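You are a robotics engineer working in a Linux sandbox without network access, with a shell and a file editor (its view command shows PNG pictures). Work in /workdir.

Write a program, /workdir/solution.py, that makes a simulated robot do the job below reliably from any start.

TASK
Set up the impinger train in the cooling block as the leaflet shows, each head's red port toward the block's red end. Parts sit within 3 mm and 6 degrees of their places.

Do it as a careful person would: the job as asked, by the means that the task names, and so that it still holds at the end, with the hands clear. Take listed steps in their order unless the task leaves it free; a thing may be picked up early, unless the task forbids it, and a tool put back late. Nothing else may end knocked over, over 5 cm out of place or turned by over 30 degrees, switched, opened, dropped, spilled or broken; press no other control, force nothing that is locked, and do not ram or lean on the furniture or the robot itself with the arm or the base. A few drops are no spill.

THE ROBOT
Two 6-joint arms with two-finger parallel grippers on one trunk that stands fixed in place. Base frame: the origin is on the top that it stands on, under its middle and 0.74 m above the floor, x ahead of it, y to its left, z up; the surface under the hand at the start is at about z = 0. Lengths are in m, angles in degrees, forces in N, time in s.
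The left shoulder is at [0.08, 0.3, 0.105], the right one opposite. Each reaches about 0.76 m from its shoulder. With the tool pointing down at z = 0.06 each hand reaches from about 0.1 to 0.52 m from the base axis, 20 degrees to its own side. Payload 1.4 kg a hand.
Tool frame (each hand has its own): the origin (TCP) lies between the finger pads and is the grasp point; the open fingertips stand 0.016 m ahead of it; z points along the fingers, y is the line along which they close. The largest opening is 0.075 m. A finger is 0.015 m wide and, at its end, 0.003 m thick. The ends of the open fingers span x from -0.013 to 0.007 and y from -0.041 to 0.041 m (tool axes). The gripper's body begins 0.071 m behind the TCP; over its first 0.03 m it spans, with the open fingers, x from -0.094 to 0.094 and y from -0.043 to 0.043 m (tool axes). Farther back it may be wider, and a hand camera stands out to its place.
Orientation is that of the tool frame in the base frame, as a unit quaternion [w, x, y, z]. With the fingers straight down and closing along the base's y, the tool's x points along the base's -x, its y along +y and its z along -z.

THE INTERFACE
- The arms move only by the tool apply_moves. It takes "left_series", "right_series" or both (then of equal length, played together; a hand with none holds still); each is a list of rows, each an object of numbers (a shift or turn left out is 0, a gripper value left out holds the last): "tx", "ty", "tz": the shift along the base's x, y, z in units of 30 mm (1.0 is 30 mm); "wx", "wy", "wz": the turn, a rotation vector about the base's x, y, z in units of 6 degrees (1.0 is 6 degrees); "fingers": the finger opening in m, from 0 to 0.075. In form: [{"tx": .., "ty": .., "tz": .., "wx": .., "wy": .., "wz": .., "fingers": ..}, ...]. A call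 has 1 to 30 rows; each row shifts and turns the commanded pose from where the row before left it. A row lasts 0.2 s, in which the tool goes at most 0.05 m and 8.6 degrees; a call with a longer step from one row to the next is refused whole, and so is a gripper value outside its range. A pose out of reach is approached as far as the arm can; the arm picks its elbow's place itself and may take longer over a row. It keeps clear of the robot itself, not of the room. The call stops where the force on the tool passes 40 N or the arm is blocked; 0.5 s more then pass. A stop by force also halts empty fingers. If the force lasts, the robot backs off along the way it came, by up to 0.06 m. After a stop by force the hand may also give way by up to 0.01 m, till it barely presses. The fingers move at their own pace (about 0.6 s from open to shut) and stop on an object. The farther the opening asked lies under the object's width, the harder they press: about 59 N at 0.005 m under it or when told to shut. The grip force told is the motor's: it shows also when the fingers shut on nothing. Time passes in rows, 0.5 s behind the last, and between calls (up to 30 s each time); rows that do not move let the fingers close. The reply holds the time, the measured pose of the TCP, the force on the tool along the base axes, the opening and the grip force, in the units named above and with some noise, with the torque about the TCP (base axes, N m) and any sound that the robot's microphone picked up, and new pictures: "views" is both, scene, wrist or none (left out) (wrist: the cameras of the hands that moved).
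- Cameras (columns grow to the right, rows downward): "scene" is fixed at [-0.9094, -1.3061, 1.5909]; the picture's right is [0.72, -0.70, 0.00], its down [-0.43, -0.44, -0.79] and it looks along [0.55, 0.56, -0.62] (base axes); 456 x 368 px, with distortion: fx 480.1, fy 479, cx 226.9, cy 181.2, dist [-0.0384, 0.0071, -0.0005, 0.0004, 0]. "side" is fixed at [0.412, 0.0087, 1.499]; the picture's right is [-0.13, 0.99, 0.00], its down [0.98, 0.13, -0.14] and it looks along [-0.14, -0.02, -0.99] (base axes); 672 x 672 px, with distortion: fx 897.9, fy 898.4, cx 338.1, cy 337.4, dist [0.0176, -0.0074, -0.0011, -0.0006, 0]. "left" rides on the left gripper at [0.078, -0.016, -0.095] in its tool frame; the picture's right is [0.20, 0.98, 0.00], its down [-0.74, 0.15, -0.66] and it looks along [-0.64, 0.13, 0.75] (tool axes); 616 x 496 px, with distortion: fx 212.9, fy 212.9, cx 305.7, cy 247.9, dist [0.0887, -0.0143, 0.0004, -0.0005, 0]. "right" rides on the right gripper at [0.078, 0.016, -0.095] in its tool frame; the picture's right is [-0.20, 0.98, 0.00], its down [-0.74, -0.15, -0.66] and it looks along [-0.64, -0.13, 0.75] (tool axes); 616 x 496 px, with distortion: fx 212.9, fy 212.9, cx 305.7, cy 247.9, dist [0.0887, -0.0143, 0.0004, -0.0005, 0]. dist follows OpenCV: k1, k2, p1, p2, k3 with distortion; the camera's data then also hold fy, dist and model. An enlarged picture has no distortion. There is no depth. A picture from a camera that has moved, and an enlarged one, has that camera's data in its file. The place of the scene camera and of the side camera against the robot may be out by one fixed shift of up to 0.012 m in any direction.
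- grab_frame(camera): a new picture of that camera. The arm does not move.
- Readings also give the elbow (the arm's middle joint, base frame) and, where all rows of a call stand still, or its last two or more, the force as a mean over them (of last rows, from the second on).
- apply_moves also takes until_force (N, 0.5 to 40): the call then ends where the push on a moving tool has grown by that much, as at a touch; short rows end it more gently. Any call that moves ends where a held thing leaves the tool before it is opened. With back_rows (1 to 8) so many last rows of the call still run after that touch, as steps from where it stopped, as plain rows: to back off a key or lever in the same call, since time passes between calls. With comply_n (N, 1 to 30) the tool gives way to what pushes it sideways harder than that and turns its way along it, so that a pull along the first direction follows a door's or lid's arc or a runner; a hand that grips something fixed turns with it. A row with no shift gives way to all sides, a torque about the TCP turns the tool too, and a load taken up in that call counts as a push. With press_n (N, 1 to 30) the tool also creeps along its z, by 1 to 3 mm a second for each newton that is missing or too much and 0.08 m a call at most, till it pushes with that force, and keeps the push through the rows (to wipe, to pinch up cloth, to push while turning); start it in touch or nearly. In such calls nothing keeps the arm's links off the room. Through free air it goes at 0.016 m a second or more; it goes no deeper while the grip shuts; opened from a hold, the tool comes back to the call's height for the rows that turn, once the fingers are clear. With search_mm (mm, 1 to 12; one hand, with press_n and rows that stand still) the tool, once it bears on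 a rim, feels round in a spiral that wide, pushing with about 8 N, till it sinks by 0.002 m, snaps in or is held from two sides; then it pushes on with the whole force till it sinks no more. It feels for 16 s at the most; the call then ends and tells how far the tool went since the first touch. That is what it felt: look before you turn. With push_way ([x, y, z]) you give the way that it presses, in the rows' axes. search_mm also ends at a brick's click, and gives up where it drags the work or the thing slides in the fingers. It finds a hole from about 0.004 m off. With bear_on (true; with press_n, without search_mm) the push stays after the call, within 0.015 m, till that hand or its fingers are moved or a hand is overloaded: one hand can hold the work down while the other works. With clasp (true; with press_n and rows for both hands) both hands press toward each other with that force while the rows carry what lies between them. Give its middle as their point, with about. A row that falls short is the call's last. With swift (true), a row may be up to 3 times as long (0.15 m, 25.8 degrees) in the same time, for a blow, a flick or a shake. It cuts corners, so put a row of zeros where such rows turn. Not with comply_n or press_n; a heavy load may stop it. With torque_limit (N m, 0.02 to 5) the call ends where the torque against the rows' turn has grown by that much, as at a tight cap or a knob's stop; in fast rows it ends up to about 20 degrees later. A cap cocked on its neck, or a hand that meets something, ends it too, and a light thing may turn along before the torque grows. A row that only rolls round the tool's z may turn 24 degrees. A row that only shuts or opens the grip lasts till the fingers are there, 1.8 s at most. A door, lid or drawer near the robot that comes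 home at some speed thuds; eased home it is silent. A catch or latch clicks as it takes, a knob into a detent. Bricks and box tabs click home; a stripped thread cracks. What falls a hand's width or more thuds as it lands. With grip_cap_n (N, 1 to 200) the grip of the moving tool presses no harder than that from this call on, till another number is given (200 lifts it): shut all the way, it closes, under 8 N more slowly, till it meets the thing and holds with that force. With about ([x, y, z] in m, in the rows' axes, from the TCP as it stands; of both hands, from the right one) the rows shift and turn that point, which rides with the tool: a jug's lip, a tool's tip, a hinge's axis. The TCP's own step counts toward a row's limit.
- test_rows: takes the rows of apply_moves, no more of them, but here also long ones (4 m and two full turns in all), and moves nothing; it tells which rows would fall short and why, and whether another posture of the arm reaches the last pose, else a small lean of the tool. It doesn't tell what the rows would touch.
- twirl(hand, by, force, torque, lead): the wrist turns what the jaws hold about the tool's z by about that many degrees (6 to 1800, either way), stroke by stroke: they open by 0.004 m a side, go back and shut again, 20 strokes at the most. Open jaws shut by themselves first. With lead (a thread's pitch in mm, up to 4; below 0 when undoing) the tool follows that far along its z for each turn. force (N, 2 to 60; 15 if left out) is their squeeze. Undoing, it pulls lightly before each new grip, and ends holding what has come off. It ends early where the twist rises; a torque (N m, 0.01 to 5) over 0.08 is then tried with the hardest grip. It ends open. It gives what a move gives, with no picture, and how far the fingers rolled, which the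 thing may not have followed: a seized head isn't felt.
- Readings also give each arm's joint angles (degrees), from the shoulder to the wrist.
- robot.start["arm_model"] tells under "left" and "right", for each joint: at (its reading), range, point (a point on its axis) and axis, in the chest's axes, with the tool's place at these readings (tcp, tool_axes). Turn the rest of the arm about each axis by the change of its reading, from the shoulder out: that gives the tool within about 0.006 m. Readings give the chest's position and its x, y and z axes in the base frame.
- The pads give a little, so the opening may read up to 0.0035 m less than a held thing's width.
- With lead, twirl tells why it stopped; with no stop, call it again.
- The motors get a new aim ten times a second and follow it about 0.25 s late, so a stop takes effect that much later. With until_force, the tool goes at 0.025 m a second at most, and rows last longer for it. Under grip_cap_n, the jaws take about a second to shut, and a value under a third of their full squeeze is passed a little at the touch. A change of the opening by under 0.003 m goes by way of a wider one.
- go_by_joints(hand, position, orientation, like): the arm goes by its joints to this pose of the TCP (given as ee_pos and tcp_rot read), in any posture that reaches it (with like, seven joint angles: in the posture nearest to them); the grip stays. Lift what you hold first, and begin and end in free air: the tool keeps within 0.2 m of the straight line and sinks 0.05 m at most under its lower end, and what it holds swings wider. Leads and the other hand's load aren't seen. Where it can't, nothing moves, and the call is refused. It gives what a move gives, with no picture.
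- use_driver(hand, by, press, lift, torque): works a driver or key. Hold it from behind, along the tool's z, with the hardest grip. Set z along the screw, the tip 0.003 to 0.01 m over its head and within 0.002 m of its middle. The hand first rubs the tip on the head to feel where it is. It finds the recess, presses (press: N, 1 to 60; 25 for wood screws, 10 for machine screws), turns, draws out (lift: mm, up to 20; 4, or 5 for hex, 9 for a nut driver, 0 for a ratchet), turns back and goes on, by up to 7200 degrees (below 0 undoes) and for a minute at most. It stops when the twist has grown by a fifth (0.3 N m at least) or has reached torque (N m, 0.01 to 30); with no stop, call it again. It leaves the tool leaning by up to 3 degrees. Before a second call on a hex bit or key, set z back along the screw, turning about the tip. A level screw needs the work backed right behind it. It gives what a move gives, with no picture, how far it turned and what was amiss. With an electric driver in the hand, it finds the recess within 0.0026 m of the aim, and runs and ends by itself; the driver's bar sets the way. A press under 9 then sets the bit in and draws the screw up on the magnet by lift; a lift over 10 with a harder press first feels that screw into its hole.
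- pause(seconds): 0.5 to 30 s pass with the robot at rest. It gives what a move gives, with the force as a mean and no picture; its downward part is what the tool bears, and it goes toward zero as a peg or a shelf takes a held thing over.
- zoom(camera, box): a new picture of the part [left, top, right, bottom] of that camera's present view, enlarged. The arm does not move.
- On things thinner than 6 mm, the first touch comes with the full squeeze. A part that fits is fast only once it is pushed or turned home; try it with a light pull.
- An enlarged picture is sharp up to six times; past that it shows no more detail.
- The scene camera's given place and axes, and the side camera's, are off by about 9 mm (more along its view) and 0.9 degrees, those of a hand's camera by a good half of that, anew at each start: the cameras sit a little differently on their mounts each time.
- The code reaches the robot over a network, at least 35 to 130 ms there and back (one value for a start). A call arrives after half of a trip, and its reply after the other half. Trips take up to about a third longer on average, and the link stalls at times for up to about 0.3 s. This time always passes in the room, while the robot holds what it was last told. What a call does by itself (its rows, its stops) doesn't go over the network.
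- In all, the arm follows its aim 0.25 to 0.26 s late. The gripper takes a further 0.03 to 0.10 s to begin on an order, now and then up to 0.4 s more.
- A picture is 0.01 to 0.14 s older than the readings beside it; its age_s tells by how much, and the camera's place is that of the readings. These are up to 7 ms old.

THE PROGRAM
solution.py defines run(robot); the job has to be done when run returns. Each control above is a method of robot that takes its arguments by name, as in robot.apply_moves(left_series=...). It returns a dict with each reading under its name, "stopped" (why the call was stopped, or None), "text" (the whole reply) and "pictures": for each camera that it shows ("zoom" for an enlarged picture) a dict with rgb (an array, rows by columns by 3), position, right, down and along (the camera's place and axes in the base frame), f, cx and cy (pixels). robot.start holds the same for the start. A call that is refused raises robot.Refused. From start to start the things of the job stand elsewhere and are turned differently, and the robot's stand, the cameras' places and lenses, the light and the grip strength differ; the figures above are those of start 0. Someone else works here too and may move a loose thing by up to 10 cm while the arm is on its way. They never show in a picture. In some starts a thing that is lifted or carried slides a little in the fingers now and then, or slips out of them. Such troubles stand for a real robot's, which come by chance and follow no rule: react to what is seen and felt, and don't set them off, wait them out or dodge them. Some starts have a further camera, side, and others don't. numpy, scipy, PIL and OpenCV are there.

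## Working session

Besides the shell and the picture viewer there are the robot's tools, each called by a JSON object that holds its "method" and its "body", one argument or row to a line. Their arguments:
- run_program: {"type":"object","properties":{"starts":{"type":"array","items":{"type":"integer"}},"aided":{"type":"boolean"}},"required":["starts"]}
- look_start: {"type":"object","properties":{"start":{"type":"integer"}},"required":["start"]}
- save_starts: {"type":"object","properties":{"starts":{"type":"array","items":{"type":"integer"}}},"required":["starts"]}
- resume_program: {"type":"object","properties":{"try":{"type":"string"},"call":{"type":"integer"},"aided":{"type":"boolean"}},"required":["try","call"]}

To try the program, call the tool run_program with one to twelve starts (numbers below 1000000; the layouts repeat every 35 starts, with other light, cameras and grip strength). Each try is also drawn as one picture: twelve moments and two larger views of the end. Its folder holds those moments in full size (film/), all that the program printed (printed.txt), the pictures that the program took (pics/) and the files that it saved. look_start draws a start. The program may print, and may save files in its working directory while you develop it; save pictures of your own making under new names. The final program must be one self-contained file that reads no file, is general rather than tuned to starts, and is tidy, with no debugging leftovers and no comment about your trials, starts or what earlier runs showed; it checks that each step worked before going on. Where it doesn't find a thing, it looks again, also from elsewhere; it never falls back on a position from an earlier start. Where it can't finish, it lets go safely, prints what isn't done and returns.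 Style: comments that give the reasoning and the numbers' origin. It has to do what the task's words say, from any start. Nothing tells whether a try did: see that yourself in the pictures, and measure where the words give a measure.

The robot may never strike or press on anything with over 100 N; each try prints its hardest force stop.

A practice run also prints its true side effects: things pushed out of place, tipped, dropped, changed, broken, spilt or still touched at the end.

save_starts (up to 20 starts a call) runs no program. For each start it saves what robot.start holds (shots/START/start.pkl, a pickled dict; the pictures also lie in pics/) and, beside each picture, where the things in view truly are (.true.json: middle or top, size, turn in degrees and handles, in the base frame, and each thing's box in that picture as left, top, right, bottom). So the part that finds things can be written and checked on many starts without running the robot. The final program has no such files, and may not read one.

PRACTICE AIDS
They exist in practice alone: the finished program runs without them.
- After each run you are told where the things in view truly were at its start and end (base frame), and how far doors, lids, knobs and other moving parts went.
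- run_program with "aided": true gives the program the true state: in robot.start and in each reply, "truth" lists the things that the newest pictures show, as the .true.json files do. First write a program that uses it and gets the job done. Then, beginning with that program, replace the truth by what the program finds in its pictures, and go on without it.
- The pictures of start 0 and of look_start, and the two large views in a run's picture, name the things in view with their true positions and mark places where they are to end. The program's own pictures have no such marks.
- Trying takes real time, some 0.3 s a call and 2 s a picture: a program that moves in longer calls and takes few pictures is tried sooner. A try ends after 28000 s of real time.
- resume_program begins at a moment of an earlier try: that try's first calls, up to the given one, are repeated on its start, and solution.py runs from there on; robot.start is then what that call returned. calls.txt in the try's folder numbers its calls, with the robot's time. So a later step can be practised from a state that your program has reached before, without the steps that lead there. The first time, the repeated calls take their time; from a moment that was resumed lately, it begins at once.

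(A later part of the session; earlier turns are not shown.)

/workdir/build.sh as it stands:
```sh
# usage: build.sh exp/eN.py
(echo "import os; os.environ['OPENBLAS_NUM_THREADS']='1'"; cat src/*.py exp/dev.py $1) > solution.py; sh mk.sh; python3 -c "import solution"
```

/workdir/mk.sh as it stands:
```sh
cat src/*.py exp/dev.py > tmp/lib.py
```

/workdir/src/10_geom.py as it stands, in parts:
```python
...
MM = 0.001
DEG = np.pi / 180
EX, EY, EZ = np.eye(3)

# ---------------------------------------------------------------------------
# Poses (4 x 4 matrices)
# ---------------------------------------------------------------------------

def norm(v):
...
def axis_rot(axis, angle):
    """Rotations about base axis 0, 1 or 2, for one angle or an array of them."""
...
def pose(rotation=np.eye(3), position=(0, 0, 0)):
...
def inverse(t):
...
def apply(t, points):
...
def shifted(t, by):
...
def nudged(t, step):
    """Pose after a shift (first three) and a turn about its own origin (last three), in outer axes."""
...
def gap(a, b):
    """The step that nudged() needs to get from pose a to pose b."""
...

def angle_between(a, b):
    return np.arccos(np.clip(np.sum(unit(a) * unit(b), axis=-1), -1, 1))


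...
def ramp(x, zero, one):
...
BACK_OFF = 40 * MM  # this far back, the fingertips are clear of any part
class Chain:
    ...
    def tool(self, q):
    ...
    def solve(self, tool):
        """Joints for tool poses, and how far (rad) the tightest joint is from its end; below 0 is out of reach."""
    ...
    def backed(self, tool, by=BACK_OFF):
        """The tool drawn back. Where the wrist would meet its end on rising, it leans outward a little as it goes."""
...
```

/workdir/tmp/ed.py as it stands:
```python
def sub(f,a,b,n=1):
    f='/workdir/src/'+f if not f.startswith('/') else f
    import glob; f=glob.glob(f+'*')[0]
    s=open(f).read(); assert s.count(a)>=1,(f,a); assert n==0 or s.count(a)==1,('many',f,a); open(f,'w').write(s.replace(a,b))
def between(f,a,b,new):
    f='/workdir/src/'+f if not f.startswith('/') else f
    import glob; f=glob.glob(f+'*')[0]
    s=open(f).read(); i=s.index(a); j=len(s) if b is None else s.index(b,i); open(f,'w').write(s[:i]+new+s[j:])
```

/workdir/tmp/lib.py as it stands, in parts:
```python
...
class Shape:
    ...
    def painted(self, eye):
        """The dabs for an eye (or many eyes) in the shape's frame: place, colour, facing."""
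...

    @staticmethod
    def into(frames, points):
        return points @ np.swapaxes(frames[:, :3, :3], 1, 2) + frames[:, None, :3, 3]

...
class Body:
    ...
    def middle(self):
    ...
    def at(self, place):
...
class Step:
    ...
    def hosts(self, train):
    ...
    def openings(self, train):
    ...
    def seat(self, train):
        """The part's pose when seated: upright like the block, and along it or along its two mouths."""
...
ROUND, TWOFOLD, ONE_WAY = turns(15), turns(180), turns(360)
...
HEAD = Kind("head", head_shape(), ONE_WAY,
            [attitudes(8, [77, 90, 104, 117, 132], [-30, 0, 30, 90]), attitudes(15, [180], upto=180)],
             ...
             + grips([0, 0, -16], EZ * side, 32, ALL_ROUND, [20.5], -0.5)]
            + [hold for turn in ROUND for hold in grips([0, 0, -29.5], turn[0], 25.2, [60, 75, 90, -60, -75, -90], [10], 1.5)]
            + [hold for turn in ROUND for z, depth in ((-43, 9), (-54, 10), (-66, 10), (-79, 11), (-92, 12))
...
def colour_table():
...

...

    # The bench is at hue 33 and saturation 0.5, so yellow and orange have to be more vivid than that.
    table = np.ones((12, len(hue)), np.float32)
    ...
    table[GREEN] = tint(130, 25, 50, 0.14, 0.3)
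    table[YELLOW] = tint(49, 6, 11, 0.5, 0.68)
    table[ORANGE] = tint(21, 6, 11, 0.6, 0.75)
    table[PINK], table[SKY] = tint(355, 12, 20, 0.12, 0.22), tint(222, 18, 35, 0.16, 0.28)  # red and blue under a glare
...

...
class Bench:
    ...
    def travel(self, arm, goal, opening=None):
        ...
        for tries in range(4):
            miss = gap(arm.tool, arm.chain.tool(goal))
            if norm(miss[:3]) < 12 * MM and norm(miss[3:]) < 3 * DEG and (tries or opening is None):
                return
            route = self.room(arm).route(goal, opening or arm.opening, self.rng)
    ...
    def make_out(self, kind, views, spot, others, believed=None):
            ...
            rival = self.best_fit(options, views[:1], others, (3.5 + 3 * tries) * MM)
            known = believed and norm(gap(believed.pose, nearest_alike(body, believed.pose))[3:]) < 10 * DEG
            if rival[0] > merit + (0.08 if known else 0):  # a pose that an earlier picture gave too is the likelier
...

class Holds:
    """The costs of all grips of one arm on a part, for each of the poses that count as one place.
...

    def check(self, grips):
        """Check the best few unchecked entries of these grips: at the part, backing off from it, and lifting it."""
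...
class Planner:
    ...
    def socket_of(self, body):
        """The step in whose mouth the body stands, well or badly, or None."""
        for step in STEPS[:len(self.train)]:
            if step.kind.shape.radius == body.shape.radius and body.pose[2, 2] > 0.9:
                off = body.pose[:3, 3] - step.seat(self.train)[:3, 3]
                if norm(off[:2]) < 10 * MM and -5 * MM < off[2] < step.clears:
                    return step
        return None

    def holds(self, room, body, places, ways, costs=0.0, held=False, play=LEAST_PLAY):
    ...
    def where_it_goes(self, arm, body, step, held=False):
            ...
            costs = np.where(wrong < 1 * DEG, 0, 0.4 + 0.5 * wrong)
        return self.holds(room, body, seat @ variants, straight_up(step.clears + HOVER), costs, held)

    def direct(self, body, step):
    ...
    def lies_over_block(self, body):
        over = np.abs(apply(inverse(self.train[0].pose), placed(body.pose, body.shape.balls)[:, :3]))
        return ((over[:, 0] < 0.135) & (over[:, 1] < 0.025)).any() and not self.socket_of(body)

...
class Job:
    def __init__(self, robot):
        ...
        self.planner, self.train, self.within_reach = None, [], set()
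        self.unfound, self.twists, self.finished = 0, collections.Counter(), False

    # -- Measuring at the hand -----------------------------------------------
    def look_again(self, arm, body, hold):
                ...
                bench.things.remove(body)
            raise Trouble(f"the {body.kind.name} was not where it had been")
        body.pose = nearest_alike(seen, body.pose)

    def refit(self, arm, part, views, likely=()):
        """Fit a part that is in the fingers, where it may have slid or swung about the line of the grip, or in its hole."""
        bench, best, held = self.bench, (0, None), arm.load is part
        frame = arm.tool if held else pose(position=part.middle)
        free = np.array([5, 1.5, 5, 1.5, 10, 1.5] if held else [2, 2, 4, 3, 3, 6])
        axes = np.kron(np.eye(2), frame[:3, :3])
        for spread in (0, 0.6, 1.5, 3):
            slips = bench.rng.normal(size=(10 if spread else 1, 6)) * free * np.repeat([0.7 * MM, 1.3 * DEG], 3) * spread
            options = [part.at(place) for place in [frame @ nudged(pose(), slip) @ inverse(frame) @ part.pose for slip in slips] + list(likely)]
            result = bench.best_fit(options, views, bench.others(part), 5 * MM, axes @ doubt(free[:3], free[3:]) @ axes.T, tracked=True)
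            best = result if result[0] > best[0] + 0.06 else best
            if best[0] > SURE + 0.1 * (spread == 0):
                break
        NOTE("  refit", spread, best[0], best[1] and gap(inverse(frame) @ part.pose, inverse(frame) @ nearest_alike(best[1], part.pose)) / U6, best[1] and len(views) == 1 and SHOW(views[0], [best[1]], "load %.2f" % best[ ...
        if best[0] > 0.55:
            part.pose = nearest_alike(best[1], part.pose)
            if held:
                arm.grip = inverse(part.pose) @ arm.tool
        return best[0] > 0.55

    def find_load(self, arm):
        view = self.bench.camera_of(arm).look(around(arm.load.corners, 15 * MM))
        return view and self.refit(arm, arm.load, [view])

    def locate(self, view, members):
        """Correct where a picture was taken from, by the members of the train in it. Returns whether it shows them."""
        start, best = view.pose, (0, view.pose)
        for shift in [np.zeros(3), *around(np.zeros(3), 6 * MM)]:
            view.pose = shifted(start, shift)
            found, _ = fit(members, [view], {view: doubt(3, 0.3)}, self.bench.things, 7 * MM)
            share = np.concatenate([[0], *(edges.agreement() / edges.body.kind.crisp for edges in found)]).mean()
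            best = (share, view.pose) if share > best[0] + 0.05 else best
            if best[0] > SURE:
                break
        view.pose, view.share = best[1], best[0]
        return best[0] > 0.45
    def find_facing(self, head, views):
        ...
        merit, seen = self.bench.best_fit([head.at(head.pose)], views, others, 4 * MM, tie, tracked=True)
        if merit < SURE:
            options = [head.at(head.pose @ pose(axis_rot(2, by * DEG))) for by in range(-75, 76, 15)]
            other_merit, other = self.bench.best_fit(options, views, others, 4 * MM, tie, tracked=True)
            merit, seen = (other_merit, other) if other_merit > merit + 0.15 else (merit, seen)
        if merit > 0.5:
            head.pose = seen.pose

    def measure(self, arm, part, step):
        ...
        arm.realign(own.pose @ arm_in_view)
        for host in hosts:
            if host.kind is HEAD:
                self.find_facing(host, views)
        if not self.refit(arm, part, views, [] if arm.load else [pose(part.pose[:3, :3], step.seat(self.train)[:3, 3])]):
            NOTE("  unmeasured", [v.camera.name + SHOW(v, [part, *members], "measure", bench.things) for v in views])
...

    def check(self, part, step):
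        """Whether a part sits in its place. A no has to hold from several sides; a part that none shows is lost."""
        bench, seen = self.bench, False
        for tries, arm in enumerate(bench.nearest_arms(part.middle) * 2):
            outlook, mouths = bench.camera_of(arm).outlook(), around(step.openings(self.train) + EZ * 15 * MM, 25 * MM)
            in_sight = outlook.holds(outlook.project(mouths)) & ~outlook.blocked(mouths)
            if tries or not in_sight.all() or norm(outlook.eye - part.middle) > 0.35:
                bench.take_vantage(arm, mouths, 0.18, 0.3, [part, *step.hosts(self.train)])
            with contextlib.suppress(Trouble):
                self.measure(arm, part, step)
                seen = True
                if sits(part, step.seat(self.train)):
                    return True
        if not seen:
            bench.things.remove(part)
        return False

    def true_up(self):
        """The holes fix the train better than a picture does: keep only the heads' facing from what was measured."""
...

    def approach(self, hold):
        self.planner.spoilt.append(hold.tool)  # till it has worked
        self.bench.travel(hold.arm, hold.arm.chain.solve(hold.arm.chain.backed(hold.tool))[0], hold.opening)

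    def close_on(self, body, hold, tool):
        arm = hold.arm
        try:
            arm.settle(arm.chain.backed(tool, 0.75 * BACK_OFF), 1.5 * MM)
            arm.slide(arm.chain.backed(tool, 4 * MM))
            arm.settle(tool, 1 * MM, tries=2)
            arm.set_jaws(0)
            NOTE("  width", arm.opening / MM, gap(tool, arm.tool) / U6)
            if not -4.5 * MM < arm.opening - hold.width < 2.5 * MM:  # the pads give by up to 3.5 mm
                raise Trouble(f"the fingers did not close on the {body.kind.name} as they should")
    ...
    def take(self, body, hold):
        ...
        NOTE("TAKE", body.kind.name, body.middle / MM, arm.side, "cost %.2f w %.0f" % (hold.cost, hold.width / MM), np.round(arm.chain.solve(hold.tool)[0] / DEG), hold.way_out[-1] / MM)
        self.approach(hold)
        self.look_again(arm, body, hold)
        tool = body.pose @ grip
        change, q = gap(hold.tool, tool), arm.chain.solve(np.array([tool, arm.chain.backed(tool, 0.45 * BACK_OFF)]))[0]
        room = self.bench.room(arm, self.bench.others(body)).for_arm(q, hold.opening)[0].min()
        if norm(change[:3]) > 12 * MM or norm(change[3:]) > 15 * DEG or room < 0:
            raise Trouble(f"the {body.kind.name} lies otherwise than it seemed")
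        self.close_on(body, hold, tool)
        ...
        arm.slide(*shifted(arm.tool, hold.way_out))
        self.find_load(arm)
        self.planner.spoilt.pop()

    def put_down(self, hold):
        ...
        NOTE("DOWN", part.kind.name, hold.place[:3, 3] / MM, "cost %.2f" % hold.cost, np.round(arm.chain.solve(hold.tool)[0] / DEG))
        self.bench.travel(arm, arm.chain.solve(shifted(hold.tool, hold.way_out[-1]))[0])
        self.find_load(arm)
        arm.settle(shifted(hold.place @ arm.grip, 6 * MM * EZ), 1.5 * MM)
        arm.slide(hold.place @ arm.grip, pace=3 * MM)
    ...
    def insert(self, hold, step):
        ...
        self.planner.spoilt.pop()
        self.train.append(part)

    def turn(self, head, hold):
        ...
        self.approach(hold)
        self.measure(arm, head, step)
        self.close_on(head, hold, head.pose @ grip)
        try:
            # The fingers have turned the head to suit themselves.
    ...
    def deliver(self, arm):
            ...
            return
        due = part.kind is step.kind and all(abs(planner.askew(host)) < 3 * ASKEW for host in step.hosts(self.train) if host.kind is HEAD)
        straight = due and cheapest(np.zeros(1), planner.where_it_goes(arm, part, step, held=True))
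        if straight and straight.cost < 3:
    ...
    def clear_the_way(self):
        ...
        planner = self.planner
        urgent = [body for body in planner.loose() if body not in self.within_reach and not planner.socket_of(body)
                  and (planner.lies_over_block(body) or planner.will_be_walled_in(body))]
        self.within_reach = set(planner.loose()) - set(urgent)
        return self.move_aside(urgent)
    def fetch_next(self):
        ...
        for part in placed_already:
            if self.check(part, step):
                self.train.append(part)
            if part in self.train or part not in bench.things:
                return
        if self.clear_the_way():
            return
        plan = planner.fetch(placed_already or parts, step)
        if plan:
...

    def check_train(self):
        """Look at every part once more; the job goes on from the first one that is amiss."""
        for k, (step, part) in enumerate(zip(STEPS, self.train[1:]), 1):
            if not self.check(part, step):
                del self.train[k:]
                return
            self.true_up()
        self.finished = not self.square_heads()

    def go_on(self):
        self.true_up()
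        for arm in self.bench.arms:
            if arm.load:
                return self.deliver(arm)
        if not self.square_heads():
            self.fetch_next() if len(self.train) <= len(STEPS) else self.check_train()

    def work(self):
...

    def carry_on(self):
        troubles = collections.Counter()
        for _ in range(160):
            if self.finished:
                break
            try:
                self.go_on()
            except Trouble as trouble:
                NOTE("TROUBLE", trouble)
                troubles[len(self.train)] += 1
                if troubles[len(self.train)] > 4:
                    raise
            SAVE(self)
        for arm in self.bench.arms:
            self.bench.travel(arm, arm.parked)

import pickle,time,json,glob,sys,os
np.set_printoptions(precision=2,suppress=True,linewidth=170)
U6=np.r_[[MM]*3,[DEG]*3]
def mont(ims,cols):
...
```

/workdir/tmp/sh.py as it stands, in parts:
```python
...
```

```bash
cd /workdir/tmp; cat > p2.py <<'E'
from ed import *
sub('30_','[60, 75, 90, -60, -75, -90]','[90, 105, 120, -90, -105, -120]')
# plan
sub('70_','''        for step in STEPS[:len(self.train)]:
            if step.kind.shape.radius == body.shape.radius and body.pose[2, 2] > 0.9:
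                off = body.pose[:3, 3] - step.seat(self.train)[:3, 3]
                if norm(off[:2]) < 10 * MM and -5 * MM < off[2] < step.clears:
                    return step
        return None
''','''        train = self.foreseen(STEPS[-1])
        for step in STEPS:
            if step.kind is body.kind and body.pose[2, 2] > 0.9:
                off = body.pose[:3, 3] - step.seat(train)[:3, 3]
                if norm(off[:2]) < 10 * MM and -8 * MM < off[2] < step.clears:
                    return step
        return None

    def riders(self, step):
        """The loose parts that stand in the part of this step."""
        return [body for body in self.loose() if (socket := self.socket_of(body))
                and STEPS.index(step) + 1 in [k for k, _ in socket.mouths]]
''')
sub('70_','''        return self.holds(room, body, seat @ variants, straight_up(step.clears + HOVER), costs, held)
''','''        holds = self.holds(room, body, seat @ variants, straight_up(step.clears + HOVER), costs, held)
        holds.add(0.8 * ~sees_mouth(arm, shifted(holds.tools, holds.ways[0, -1]), step.openings(train)[0]))
        return holds
''')
sub('70_','''    @staticmethod
    def strain''','''    def add(self, cost):
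        self.base, self.cost = self.base + cost, self.cost + cost

    @staticmethod
    def strain''')
sub('70_','''class Holds:''','''def sees_mouth(arm, tools, mouth):
    """Whether a mouth is within the picture of the hand's camera, which ends 46 degrees above its middle."""
    local = inverse(tools @ arm.mount) @ np.r_[mouth, 1]
    return -local[..., 1] < 0.9 * local[..., 2]


class Holds:''')
# job
sub('80_','''        self.unfound, self.twists, self.finished = 0, collections.Counter(), False
''','''        self.unfound, self.twists, self.trying, self.finished = 0, collections.Counter(), None, False
''')
sub('80_','''raise Trouble(f"the {body.kind.name} was not where it had been")''','''raise Surprise(f"the {body.kind.name} was not where it had been")''')
between('80_','    def refit','    def locate','''    def refit(self, arm, part, views, likely=()):
        """Fit a part that is in the fingers, where it may have slid or swung about the line of the grip, or in its hole."""
        bench, best, held = self.bench, (0, None), arm.load is part
        frame = arm.tool @ pose(position=EZ * 8 * MM) if held else pose(position=part.middle)
        free = np.array([5, 1.5, 5, 1.5, 10, 1.5] if held else [2, 2, 4, 3, 3, 6])
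        axes = np.kron(np.eye(2), frame[:3, :3])
        rounds = [bench.rng.normal(size=(10 if spread else 1, 6)) * free * np.repeat([0.7 * MM, 1.3 * DEG], 3) * spread
                  for spread in (0, 0.6, 1.5, 3)]
        rounds.append(np.outer(np.linspace(-90, 90, 16) * DEG, np.eye(6)[4]))
        for slips in rounds:
            places = [frame @ nudged(pose(), slip) @ inverse(frame) @ part.pose for slip in slips] + list(likely)
            for place in places:
                merit, seen = bench.best_fit([part.at(place)], views, bench.others(part), 5 * MM,
                                             axes @ doubt(free[:3], free[3:]) @ axes.T, tracked=True)
                # The farther it is said to have gone, the better the picture has to bear that out.
                merit -= 0.15 * ramp(norm(seen.middle - part.middle), 5 * MM, 20 * MM) if seen else 0
                best = (merit, seen) if merit > best[0] + 0.04 else best
            if best[0] > SURE + 0.1 * (len(slips) == 1):
                break
        NOTE("  refit", len(slips), best[0], best[1] and gap(inverse(frame) @ part.pose, inverse(frame) @ nearest_alike(best[1], part.pose)) / U6, best[1] and len(views) == 1 and SHOW(views[0], [best[1]], "load %.2f" % best[0], bench.others(part)))
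        if best[0] > 0.55:
            part.pose = nearest_alike(best[1], part.pose)
            if held:
                arm.grip = inverse(part.pose) @ arm.tool
        return best[0] > 0.55

    def find_load(self, arm, hold=None):
        """See how the part lies in the fingers now, and whether a Hold that was planned for it still suits."""
        view = self.bench.camera_of(arm).look(around(arm.load.corners, 15 * MM))
        if view:
            self.refit(arm, arm.load, [view])
        if hold and differ(hold.tool, hold.place @ arm.grip, 7 * MM, 10 * DEG):
            raise Surprise(f"the {arm.load.kind.name} has slid in the fingers")

''')
sub('10_','''def angle_between''','''def differ(a, b, shift, turn):
    step = gap(a, b)
    return norm(step[:3]) > shift or norm(step[3:]) > turn


def angle_between''')
sub('60_','''            miss = gap(arm.tool, arm.chain.tool(goal))
            if norm(miss[:3]) < 12 * MM and norm(miss[3:]) < 3 * DEG and (tries or opening is None):
''','''            if not differ(arm.tool, arm.chain.tool(goal), 12 * MM, 3 * DEG) and (tries or opening is None):
''')
sub('60_','''known = believed and norm(gap(believed.pose, nearest_alike(body, believed.pose))[3:]) < 10 * DEG''','''known = believed and not differ(believed.pose, nearest_alike(body, believed.pose), 15 * MM, 10 * DEG)''')
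sub('80_','''        if merit < SURE:
            options = [head.at(head.pose @ pose(axis_rot(2, by * DEG))) for by in range(-75, 76, 15)]
            other_merit, other = self.bench.best_fit(options, views, others, 4 * MM, tie, tracked=True)
            merit, seen = (other_merit, other) if other_merit > merit + 0.15 else (merit, seen)
        if merit > 0.5:
''','''        options = [head.at(head.pose @ pose(turn)) for turn in (ROUND if merit < SURE else TWOFOLD)[1:]]
        other_merit, other = self.bench.best_fit(options, views, others, 4 * MM, tie, tracked=True)
        merit, seen = (other_merit, other) if other_merit > merit + 0.15 else (merit, seen)
        if merit > 0.5:
''')
sub('80_','''        for host in hosts:
            if host.kind is HEAD:
                self.find_facing(host, views)
''','''        for head in hosts + [part] * (part in self.train):
            if head.kind is HEAD:
                self.find_facing(head, views)
''')
between('80_','    def check(self','    def true_up','''    def check(self, part, step):
        """Whether a part sits in its place; a no has to hold from several sides. None if no side shows the part."""
        bench, verdict = self.bench, None
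        for tries, arm in enumerate(bench.nearest_arms(part.middle) * 2):
            outlook, mouths = bench.camera_of(arm).outlook(), around(step.openings(self.train) + EZ * 15 * MM, 25 * MM)
            in_sight = outlook.holds(outlook.project(mouths)) & ~outlook.blocked(mouths)
            with contextlib.suppress(Trouble):
                if tries or not in_sight.all() or norm(outlook.eye - part.middle) > 0.35:
                    bench.take_vantage(arm, mouths, 0.18, 0.3, [part, *step.hosts(self.train)])
                self.measure(arm, part, step)
                verdict = bool(sits(part, step.seat(self.train)))
                if verdict:
                    break
        return verdict

''')
between('80_','    def approach','    def close_on','''    def approach(self, body, hold, tools):
        """Go to the last of some tool poses that a hand is to work through, with the other arm clear of them all.

        Returns the Hold with as wide an opening as the neighbours allow: friction lets the hand stray by up to 4 mm.
        """
        arm, room, self.trying = hold.arm, self.bench.room(hold.arm, self.bench.others(body)), hold.tool
        q = arm.chain.solve(np.array(tools))[0]
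        things, bench = np.min(room.for_arm(q, hold.opening), axis=1) - 0.5 * MM
        for play in np.array([6.5, 8, 10, 12]) * MM:
            opening = min(hold.width + 2 * play, WIDE_OPEN)
            if (np.min(room.for_arm(q, opening), axis=1) > [min(things, play), min(bench, 4 * MM)]).all():
                hold = hold._replace(opening=max(opening, hold.opening))
        self.bench.make_way(arm, q, hold.opening)
        self.bench.travel(arm, q[-1], None if arm.load else hold.opening)
        return hold

''')
sub('80_','''            arm.slide(arm.chain.backed(tool, 4 * MM))
            arm.settle(tool, 1 * MM, tries=2)
            arm.set_jaws(0)
            NOTE("  width", arm.opening / MM, gap(tool, arm.tool) / U6)
''','''            arm.settle(arm.chain.backed(tool, 4 * MM), 8 * MM, tries=1)
            for shallower in (0, 3 * MM):
                arm.settle(arm.chain.backed(tool, shallower), 1 * MM, tries=2)
                arm.set_jaws(0)
                NOTE("  width", arm.opening / MM, gap(tool, arm.tool) / U6)
                if shallower or arm.opening < hold.width + 2.5 * MM:
                    break
                arm.set_jaws(hold.opening)  # the tips have caught a wider part of it
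''')
sub('80_','''        self.approach(hold)
        self.look_again(arm, body, hold)''','''        hold = self.approach(body, hold, [*shifted(hold.tool, hold.way_out), *arm.chain.way_back(hold.tool)])
        self.look_again(arm, body, hold)''')
sub('80_','''        change, q = gap(hold.tool, tool), arm.chain.solve(np.array([tool, arm.chain.backed(tool, 0.45 * BACK_OFF)]))[0]
        room = self.bench.room(arm, self.bench.others(body)).for_arm(q, hold.opening)[0].min()
        if norm(change[:3]) > 12 * MM or norm(change[3:]) > 15 * DEG or room < 0:
            raise Trouble(''','''        room = self.bench.room(arm, self.bench.others(body)).for_arm(arm.chain.solve(arm.chain.way_back(tool))[0], hold.opening)[0]
        if differ(hold.tool, tool, 15 * MM, 15 * DEG) or room[:2].min() < 0:
            raise Surprise(''')
sub('10_','''

# ---------------------------------------------------------------------------
# Arm kinematics''','''

# ---------------------------------------------------------------------------
# Arm kinematics''')
open('../src/10_geom.py','a').write('''
    def way_back(self, tool):
        return np.array([self.backed(tool, share * BACK_OFF) for share in (0, 0.45, 1)])
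''')
sub('80_','''        self.find_load(arm)
        self.planner.spoilt.pop()
''','''        self.find_load(arm)
''')
sub('80_','''        self.bench.travel(arm, arm.chain.solve(shifted(hold.tool, hold.way_out[-1]))[0])
        self.find_load(arm)
        arm.settle(shifted''','''        hold = self.approach(part, hold, [*arm.chain.way_back(hold.tool), *shifted(hold.tool, hold.way_out)])
        self.find_load(arm, hold)
        arm.settle(shifted''')
sub('80_','''        self.planner.spoilt.append(hold.tool)
        self.bench.travel(arm, arm.chain.solve(shifted(hold.tool, hold.way_out[-1]))[0])
        self.find_load(arm)
        self.measure(arm, part, step)
''','''        hold = self.approach(part, hold, [*arm.chain.way_back(hold.tool), *shifted(hold.tool, hold.way_out)])
        self.find_load(arm, hold)
        # A head's thin tip has 11 mm of play in the bottle, so it may go in unseen.
        if sees_mouth(arm, arm.tool, step.openings(self.train)[0]):
            self.measure(arm, part, step)
''')
sub('80_','''        self.planner.spoilt.pop()
        self.train.append(part)''','''        self.train.append(part)''')
sub('80_','''        self.approach(hold)
        self.measure(arm, head, step)''','''        arc = hold.place @ pose(axis_rot(2, np.linspace(0, -hold.way_out, 13))) @ grip
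        hold = self.approach(head, hold, [*arm.chain.way_back(arc[0]), *arc, *arm.chain.way_back(hold.tool)])
        self.measure(arm, head, step)
        if differ(hold.tool, head.pose @ grip, 10 * MM, 10 * DEG):
            raise Surprise("the head faces otherwise than it seemed")''')
sub('80_','''        self.measure(arm, head, step)
        self.planner.spoilt.pop()
''','''        self.measure(arm, head, step)
''')
sub('80_','''        due = part.kind is step.kind and all(abs(planner.askew(host)) < 3 * ASKEW for host in step.hosts(self.train) if host.kind is HEAD)
''','''        there = placed(shifted(step.seat(self.train), straight_up(step.clears)[0]), part.shape.balls)
        due = (part.kind is step.kind and clearance(there, set(planner.loose()) - {part}).min() > 0
               and all(abs(planner.askew(host)) < 3 * ASKEW for host in step.hosts(self.train) if host.kind is HEAD))
''')
sub('80_','''        urgent = [body for body in planner.loose() if body not in self.within_reach and not planner.socket_of(body)
                  and (planner.lies_over_block(body) or planner.will_be_walled_in(body))]
''','''        urgent = [body for body in planner.loose() if not planner.socket_of(body) and (
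            planner.lies_over_block(body) or body not in self.within_reach and planner.will_be_walled_in(body))]
''')
sub('70_',''').any() and not self.socket_of(body)''',''').any()''')
sub('80_','''            if self.check(part, step):
                self.train.append(part)
            if part in self.train or part not in bench.things:
                return
        if self.clear_the_way():
            return
''','''            verdict = self.check(part, step)
            if verdict is not False:
                return self.train.append(part) if verdict else bench.things.remove(part)
        if self.move_aside(planner.riders(step)) or self.clear_the_way():
            return
''')
between('80_','    def check_train','    def go_on','''    def check_train(self):
        """Look at the train again; the job goes on from the first part that is amiss. Returns whether none is."""
        for k, (step, part) in enumerate(zip(STEPS, self.train[1:]), 1):
            covered = any(part in later.hosts(self.train) for later in STEPS[:len(self.train) - 1])
            verdict = None if covered and part.kind in BOTTLES else self.check(part, step)
            if verdict is False or verdict is None and not covered:  # what carries other parts is judged by them
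                del self.train[k:]
                if verdict is None:
                    self.bench.things.remove(part)
                return False
            self.true_up()
        return True

''')
sub('80_','''        if not self.square_heads():
            self.fetch_next() if len(self.train) <= len(STEPS) else self.check_train()
''','''        if self.square_heads():
            return
        if len(self.train) <= len(STEPS):
            return self.fetch_next()
        self.finished = self.check_train() and not self.square_heads()
''')
between('80_','    def carry_on',None,'''    def carry_on(self):
        troubles = collections.Counter()
        for _ in range(200):
            if self.finished:
                break
            try:
                self.trying = None
                self.go_on()
            except Trouble as trouble:
                NOTE("TROUBLE", trouble)
                if self.trying is not None:
                    self.planner.spoilt.append((self.trying, trouble.blame))
                troubles[len(self.train)] += 3 if self.trying is None else 1
                if troubles[len(self.train)] > 14:
                    raise
            SAVE(self)
        for arm in self.bench.arms:
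            self.bench.travel(arm, arm.parked)
''')
E
python3 p2.py; cd ..; sh build.sh exp/e5.py; cat exp/e5.py; cd tmp;  python3 sh.py 400 4 017_12 97a 99a 97r
```

```text
def run(robot):
    robot=Spy(robot,1200)
    job=Job(robot); bench=job.bench
    try:
        bench.calibrate()
        bench.search(2)
        left=bench.missing()
        NOTE('missing',[k.name for k in left]); print('missing',[k.name for k in left])
    except OutOfTime: print('out of time')
    except Trouble as t: print(t)
    finally: pickle.dump((pack(bench.things),[(a.slip,a.chain.foot-a.told.foot,a.mount) for a in bench.arms]),open('things.pkl','wb'))
```

View /workdir/tmp/o.png

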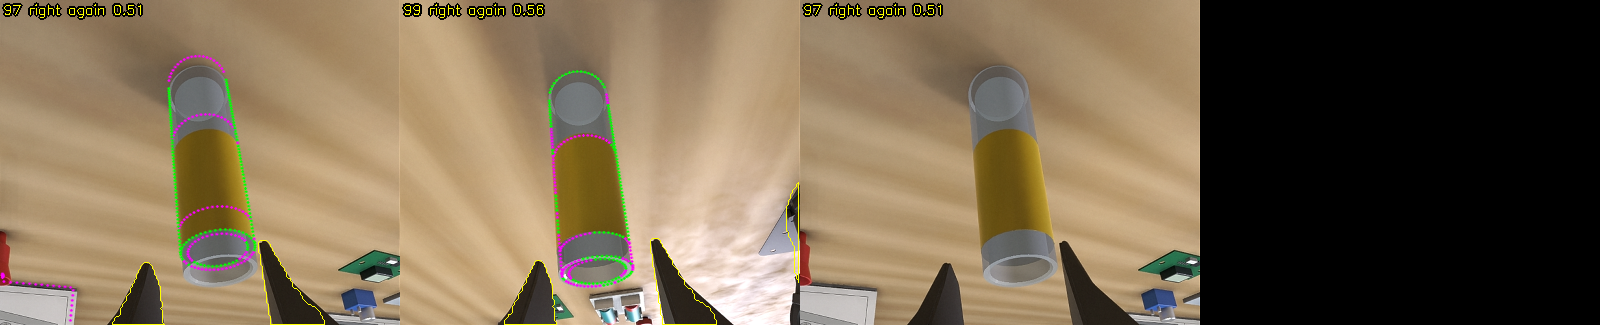

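```bash
cd /workdir/tmp; cat > t50.py <<'E'
from pl import *
D=collections.defaultdict(list)
for run in sorted(glob.glob('../runs/01[67]_start*')):
    run=run[8:]
    for f in glob.glob(f'../runs/{run}/v/*.pkl'):
        m=pickle.load(open(f,'rb')); n=int(os.path.basename(f)[:-4])
        if m['bodies'][0][0] in('yellow bottle','orange bottle') and (m['text'][:1]=='+' or m['text'][:5]=='again' or m['text'][:1] in '01') and float(m['text'][-4:])>.5:
            v,B,O,t=load(run,n); b=B[0]; p=apply(b.pose,b.shape.painted(apply(inverse(b.pose),v.eye))[0])[:1]; uv=v.project(p)
            if v.holds(uv,5)[0] and not v.blocked(p,O)[0]:
                u,w=uv[0].astype(int); c=v.level(0)[w-2:w+3,u-2:u+3].mean((0,1)); hsv=cv2.cvtColor((c/255).astype('f4')[None,None],cv2.COLOR_RGB2HSV)[0,0]
                H=cv2.cvtColor(v.level(0).astype('f4')/255,cv2.COLOR_RGB2HSV).reshape(-1,3); H=H[(abs(H[:,0]-33)<12)&(H[:,1]>.25)&(H[:,1]<.7)]
                D[b.kind.name].append((*hsv,*np.median(H,0)[:2],np.percentile(H[:,1],97),run,n,v.name))
for k,L in D.items():
    A=np.array([l[:6] for l in L]); print(k,len(A)); print(np.percentile(A,[0,2,10,50,90,98,100],axis=0).T)
    print([(round(l[0]),round(l[3]),*l[6:]) for l in sorted(L)[:4]+sorted(L)[-4:]])
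E
python3 t50.py
```

```text
yellow bottle 85
[[39.34 41.08 42.99 44.67 47.02 48.5  48.93]
 [ 0.71  0.73  0.73  0.82  0.86  0.87  0.88]
 [ 0.34  0.34  0.4   0.49  0.67  0.69  1.  ]
 [26.67 31.78 33.2  34.74 36.48 37.14 37.36]
 [ 0.28  0.28  0.31  0.37  0.4   0.41  0.43]
 [ 0.33  0.34  0.36  0.43  0.45  0.47  0.49]]
[(39, 27, '017_start17', 110, 'right'), (41, 34, '017_start15', 67, 'side'), (41, 35, '017_start17', 109, 'left'), (41, 34, '017_start15', 65, 'side'), (48, 36, '016_start12', 67, 'left'), (48, 36, '017_start12', 63, 'left'), (49, 35, '017_start18', 68, 'left'), (49, 37, '017_start14', 98, 'left')]
orange bottle 88
[[20.87 22.74 23.1  24.29 25.66 29.35 29.96]
 [ 0.7   0.73  0.77  0.82  0.86  0.88  0.89]
 [ 0.32  0.32  0.38  0.45  0.64  1.    1.  ]
 [26.04 31.13 31.84 34.29 35.76 36.74 37.02]
 [ 0.28  0.29  0.31  0.36  0.4   0.41  0.42]
 [ 0.34  0.35  0.38  0.42  0.45  0.56  0.69]]
[(21, 26, '017_start17', 123, 'right'), (23, 35, '017_start1', 352, 'right'), (23, 34, '016_start13', 115, 'side'), (23, 35, '017_start1', 346, 'right'), (29, 31, '016_start9', 114, 'side'), (29, 31, '016_start9', 103, 'side'), (30, 32, '017_start9', 84, 'left'), (30, 32, '016_start9', 113, 'left')]
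```

```bash
cd /workdir/tmp; python3 - <<'E'
from ed import *
sub('40_','tint(49, 6, 11, 0.5, 0.68)','tint(47, 7, 13, 0.52, 0.68)')
sub('40_','tint(21, 6, 11, 0.6, 0.75)','tint(24, 6, 12, 0.58, 0.72)')
sub('40_','at hue 33 and saturation 0.5,','at hue 34 and a saturation of up to 0.5,')
E
cd ..; sh build.sh exp/e5.py; cd tmp; python3 t49.py | tail -3
```

```text
017_start12 97 again 0.51 0.61 [  -1.98   -3.57  144.45   97.79 -147.7    -2.32]
017_start12 99 again 0.56 0.84 [-0.22 -0.43  0.86  0.8   0.63  0.2 ]
1658 Counter({np.float64(6.0): 1432, np.float64(42.0): 96, np.float64(36.0): 48, np.float64(32.0): 48, np.float64(25.0): 24, np.float64(21.0): 10}) Counter({np.float64(16.0): 72, np.float64(8.0): 11}) ['8:60=1.5', '8:45=2.6', '8:30=2.6', '8:15=1.8', '8:0=1.1', '8:15=1.1', '8:30=1.1', '8:45=1.1', '8:60=1.1', '8:75=1.1', '8:90=1.1']
```

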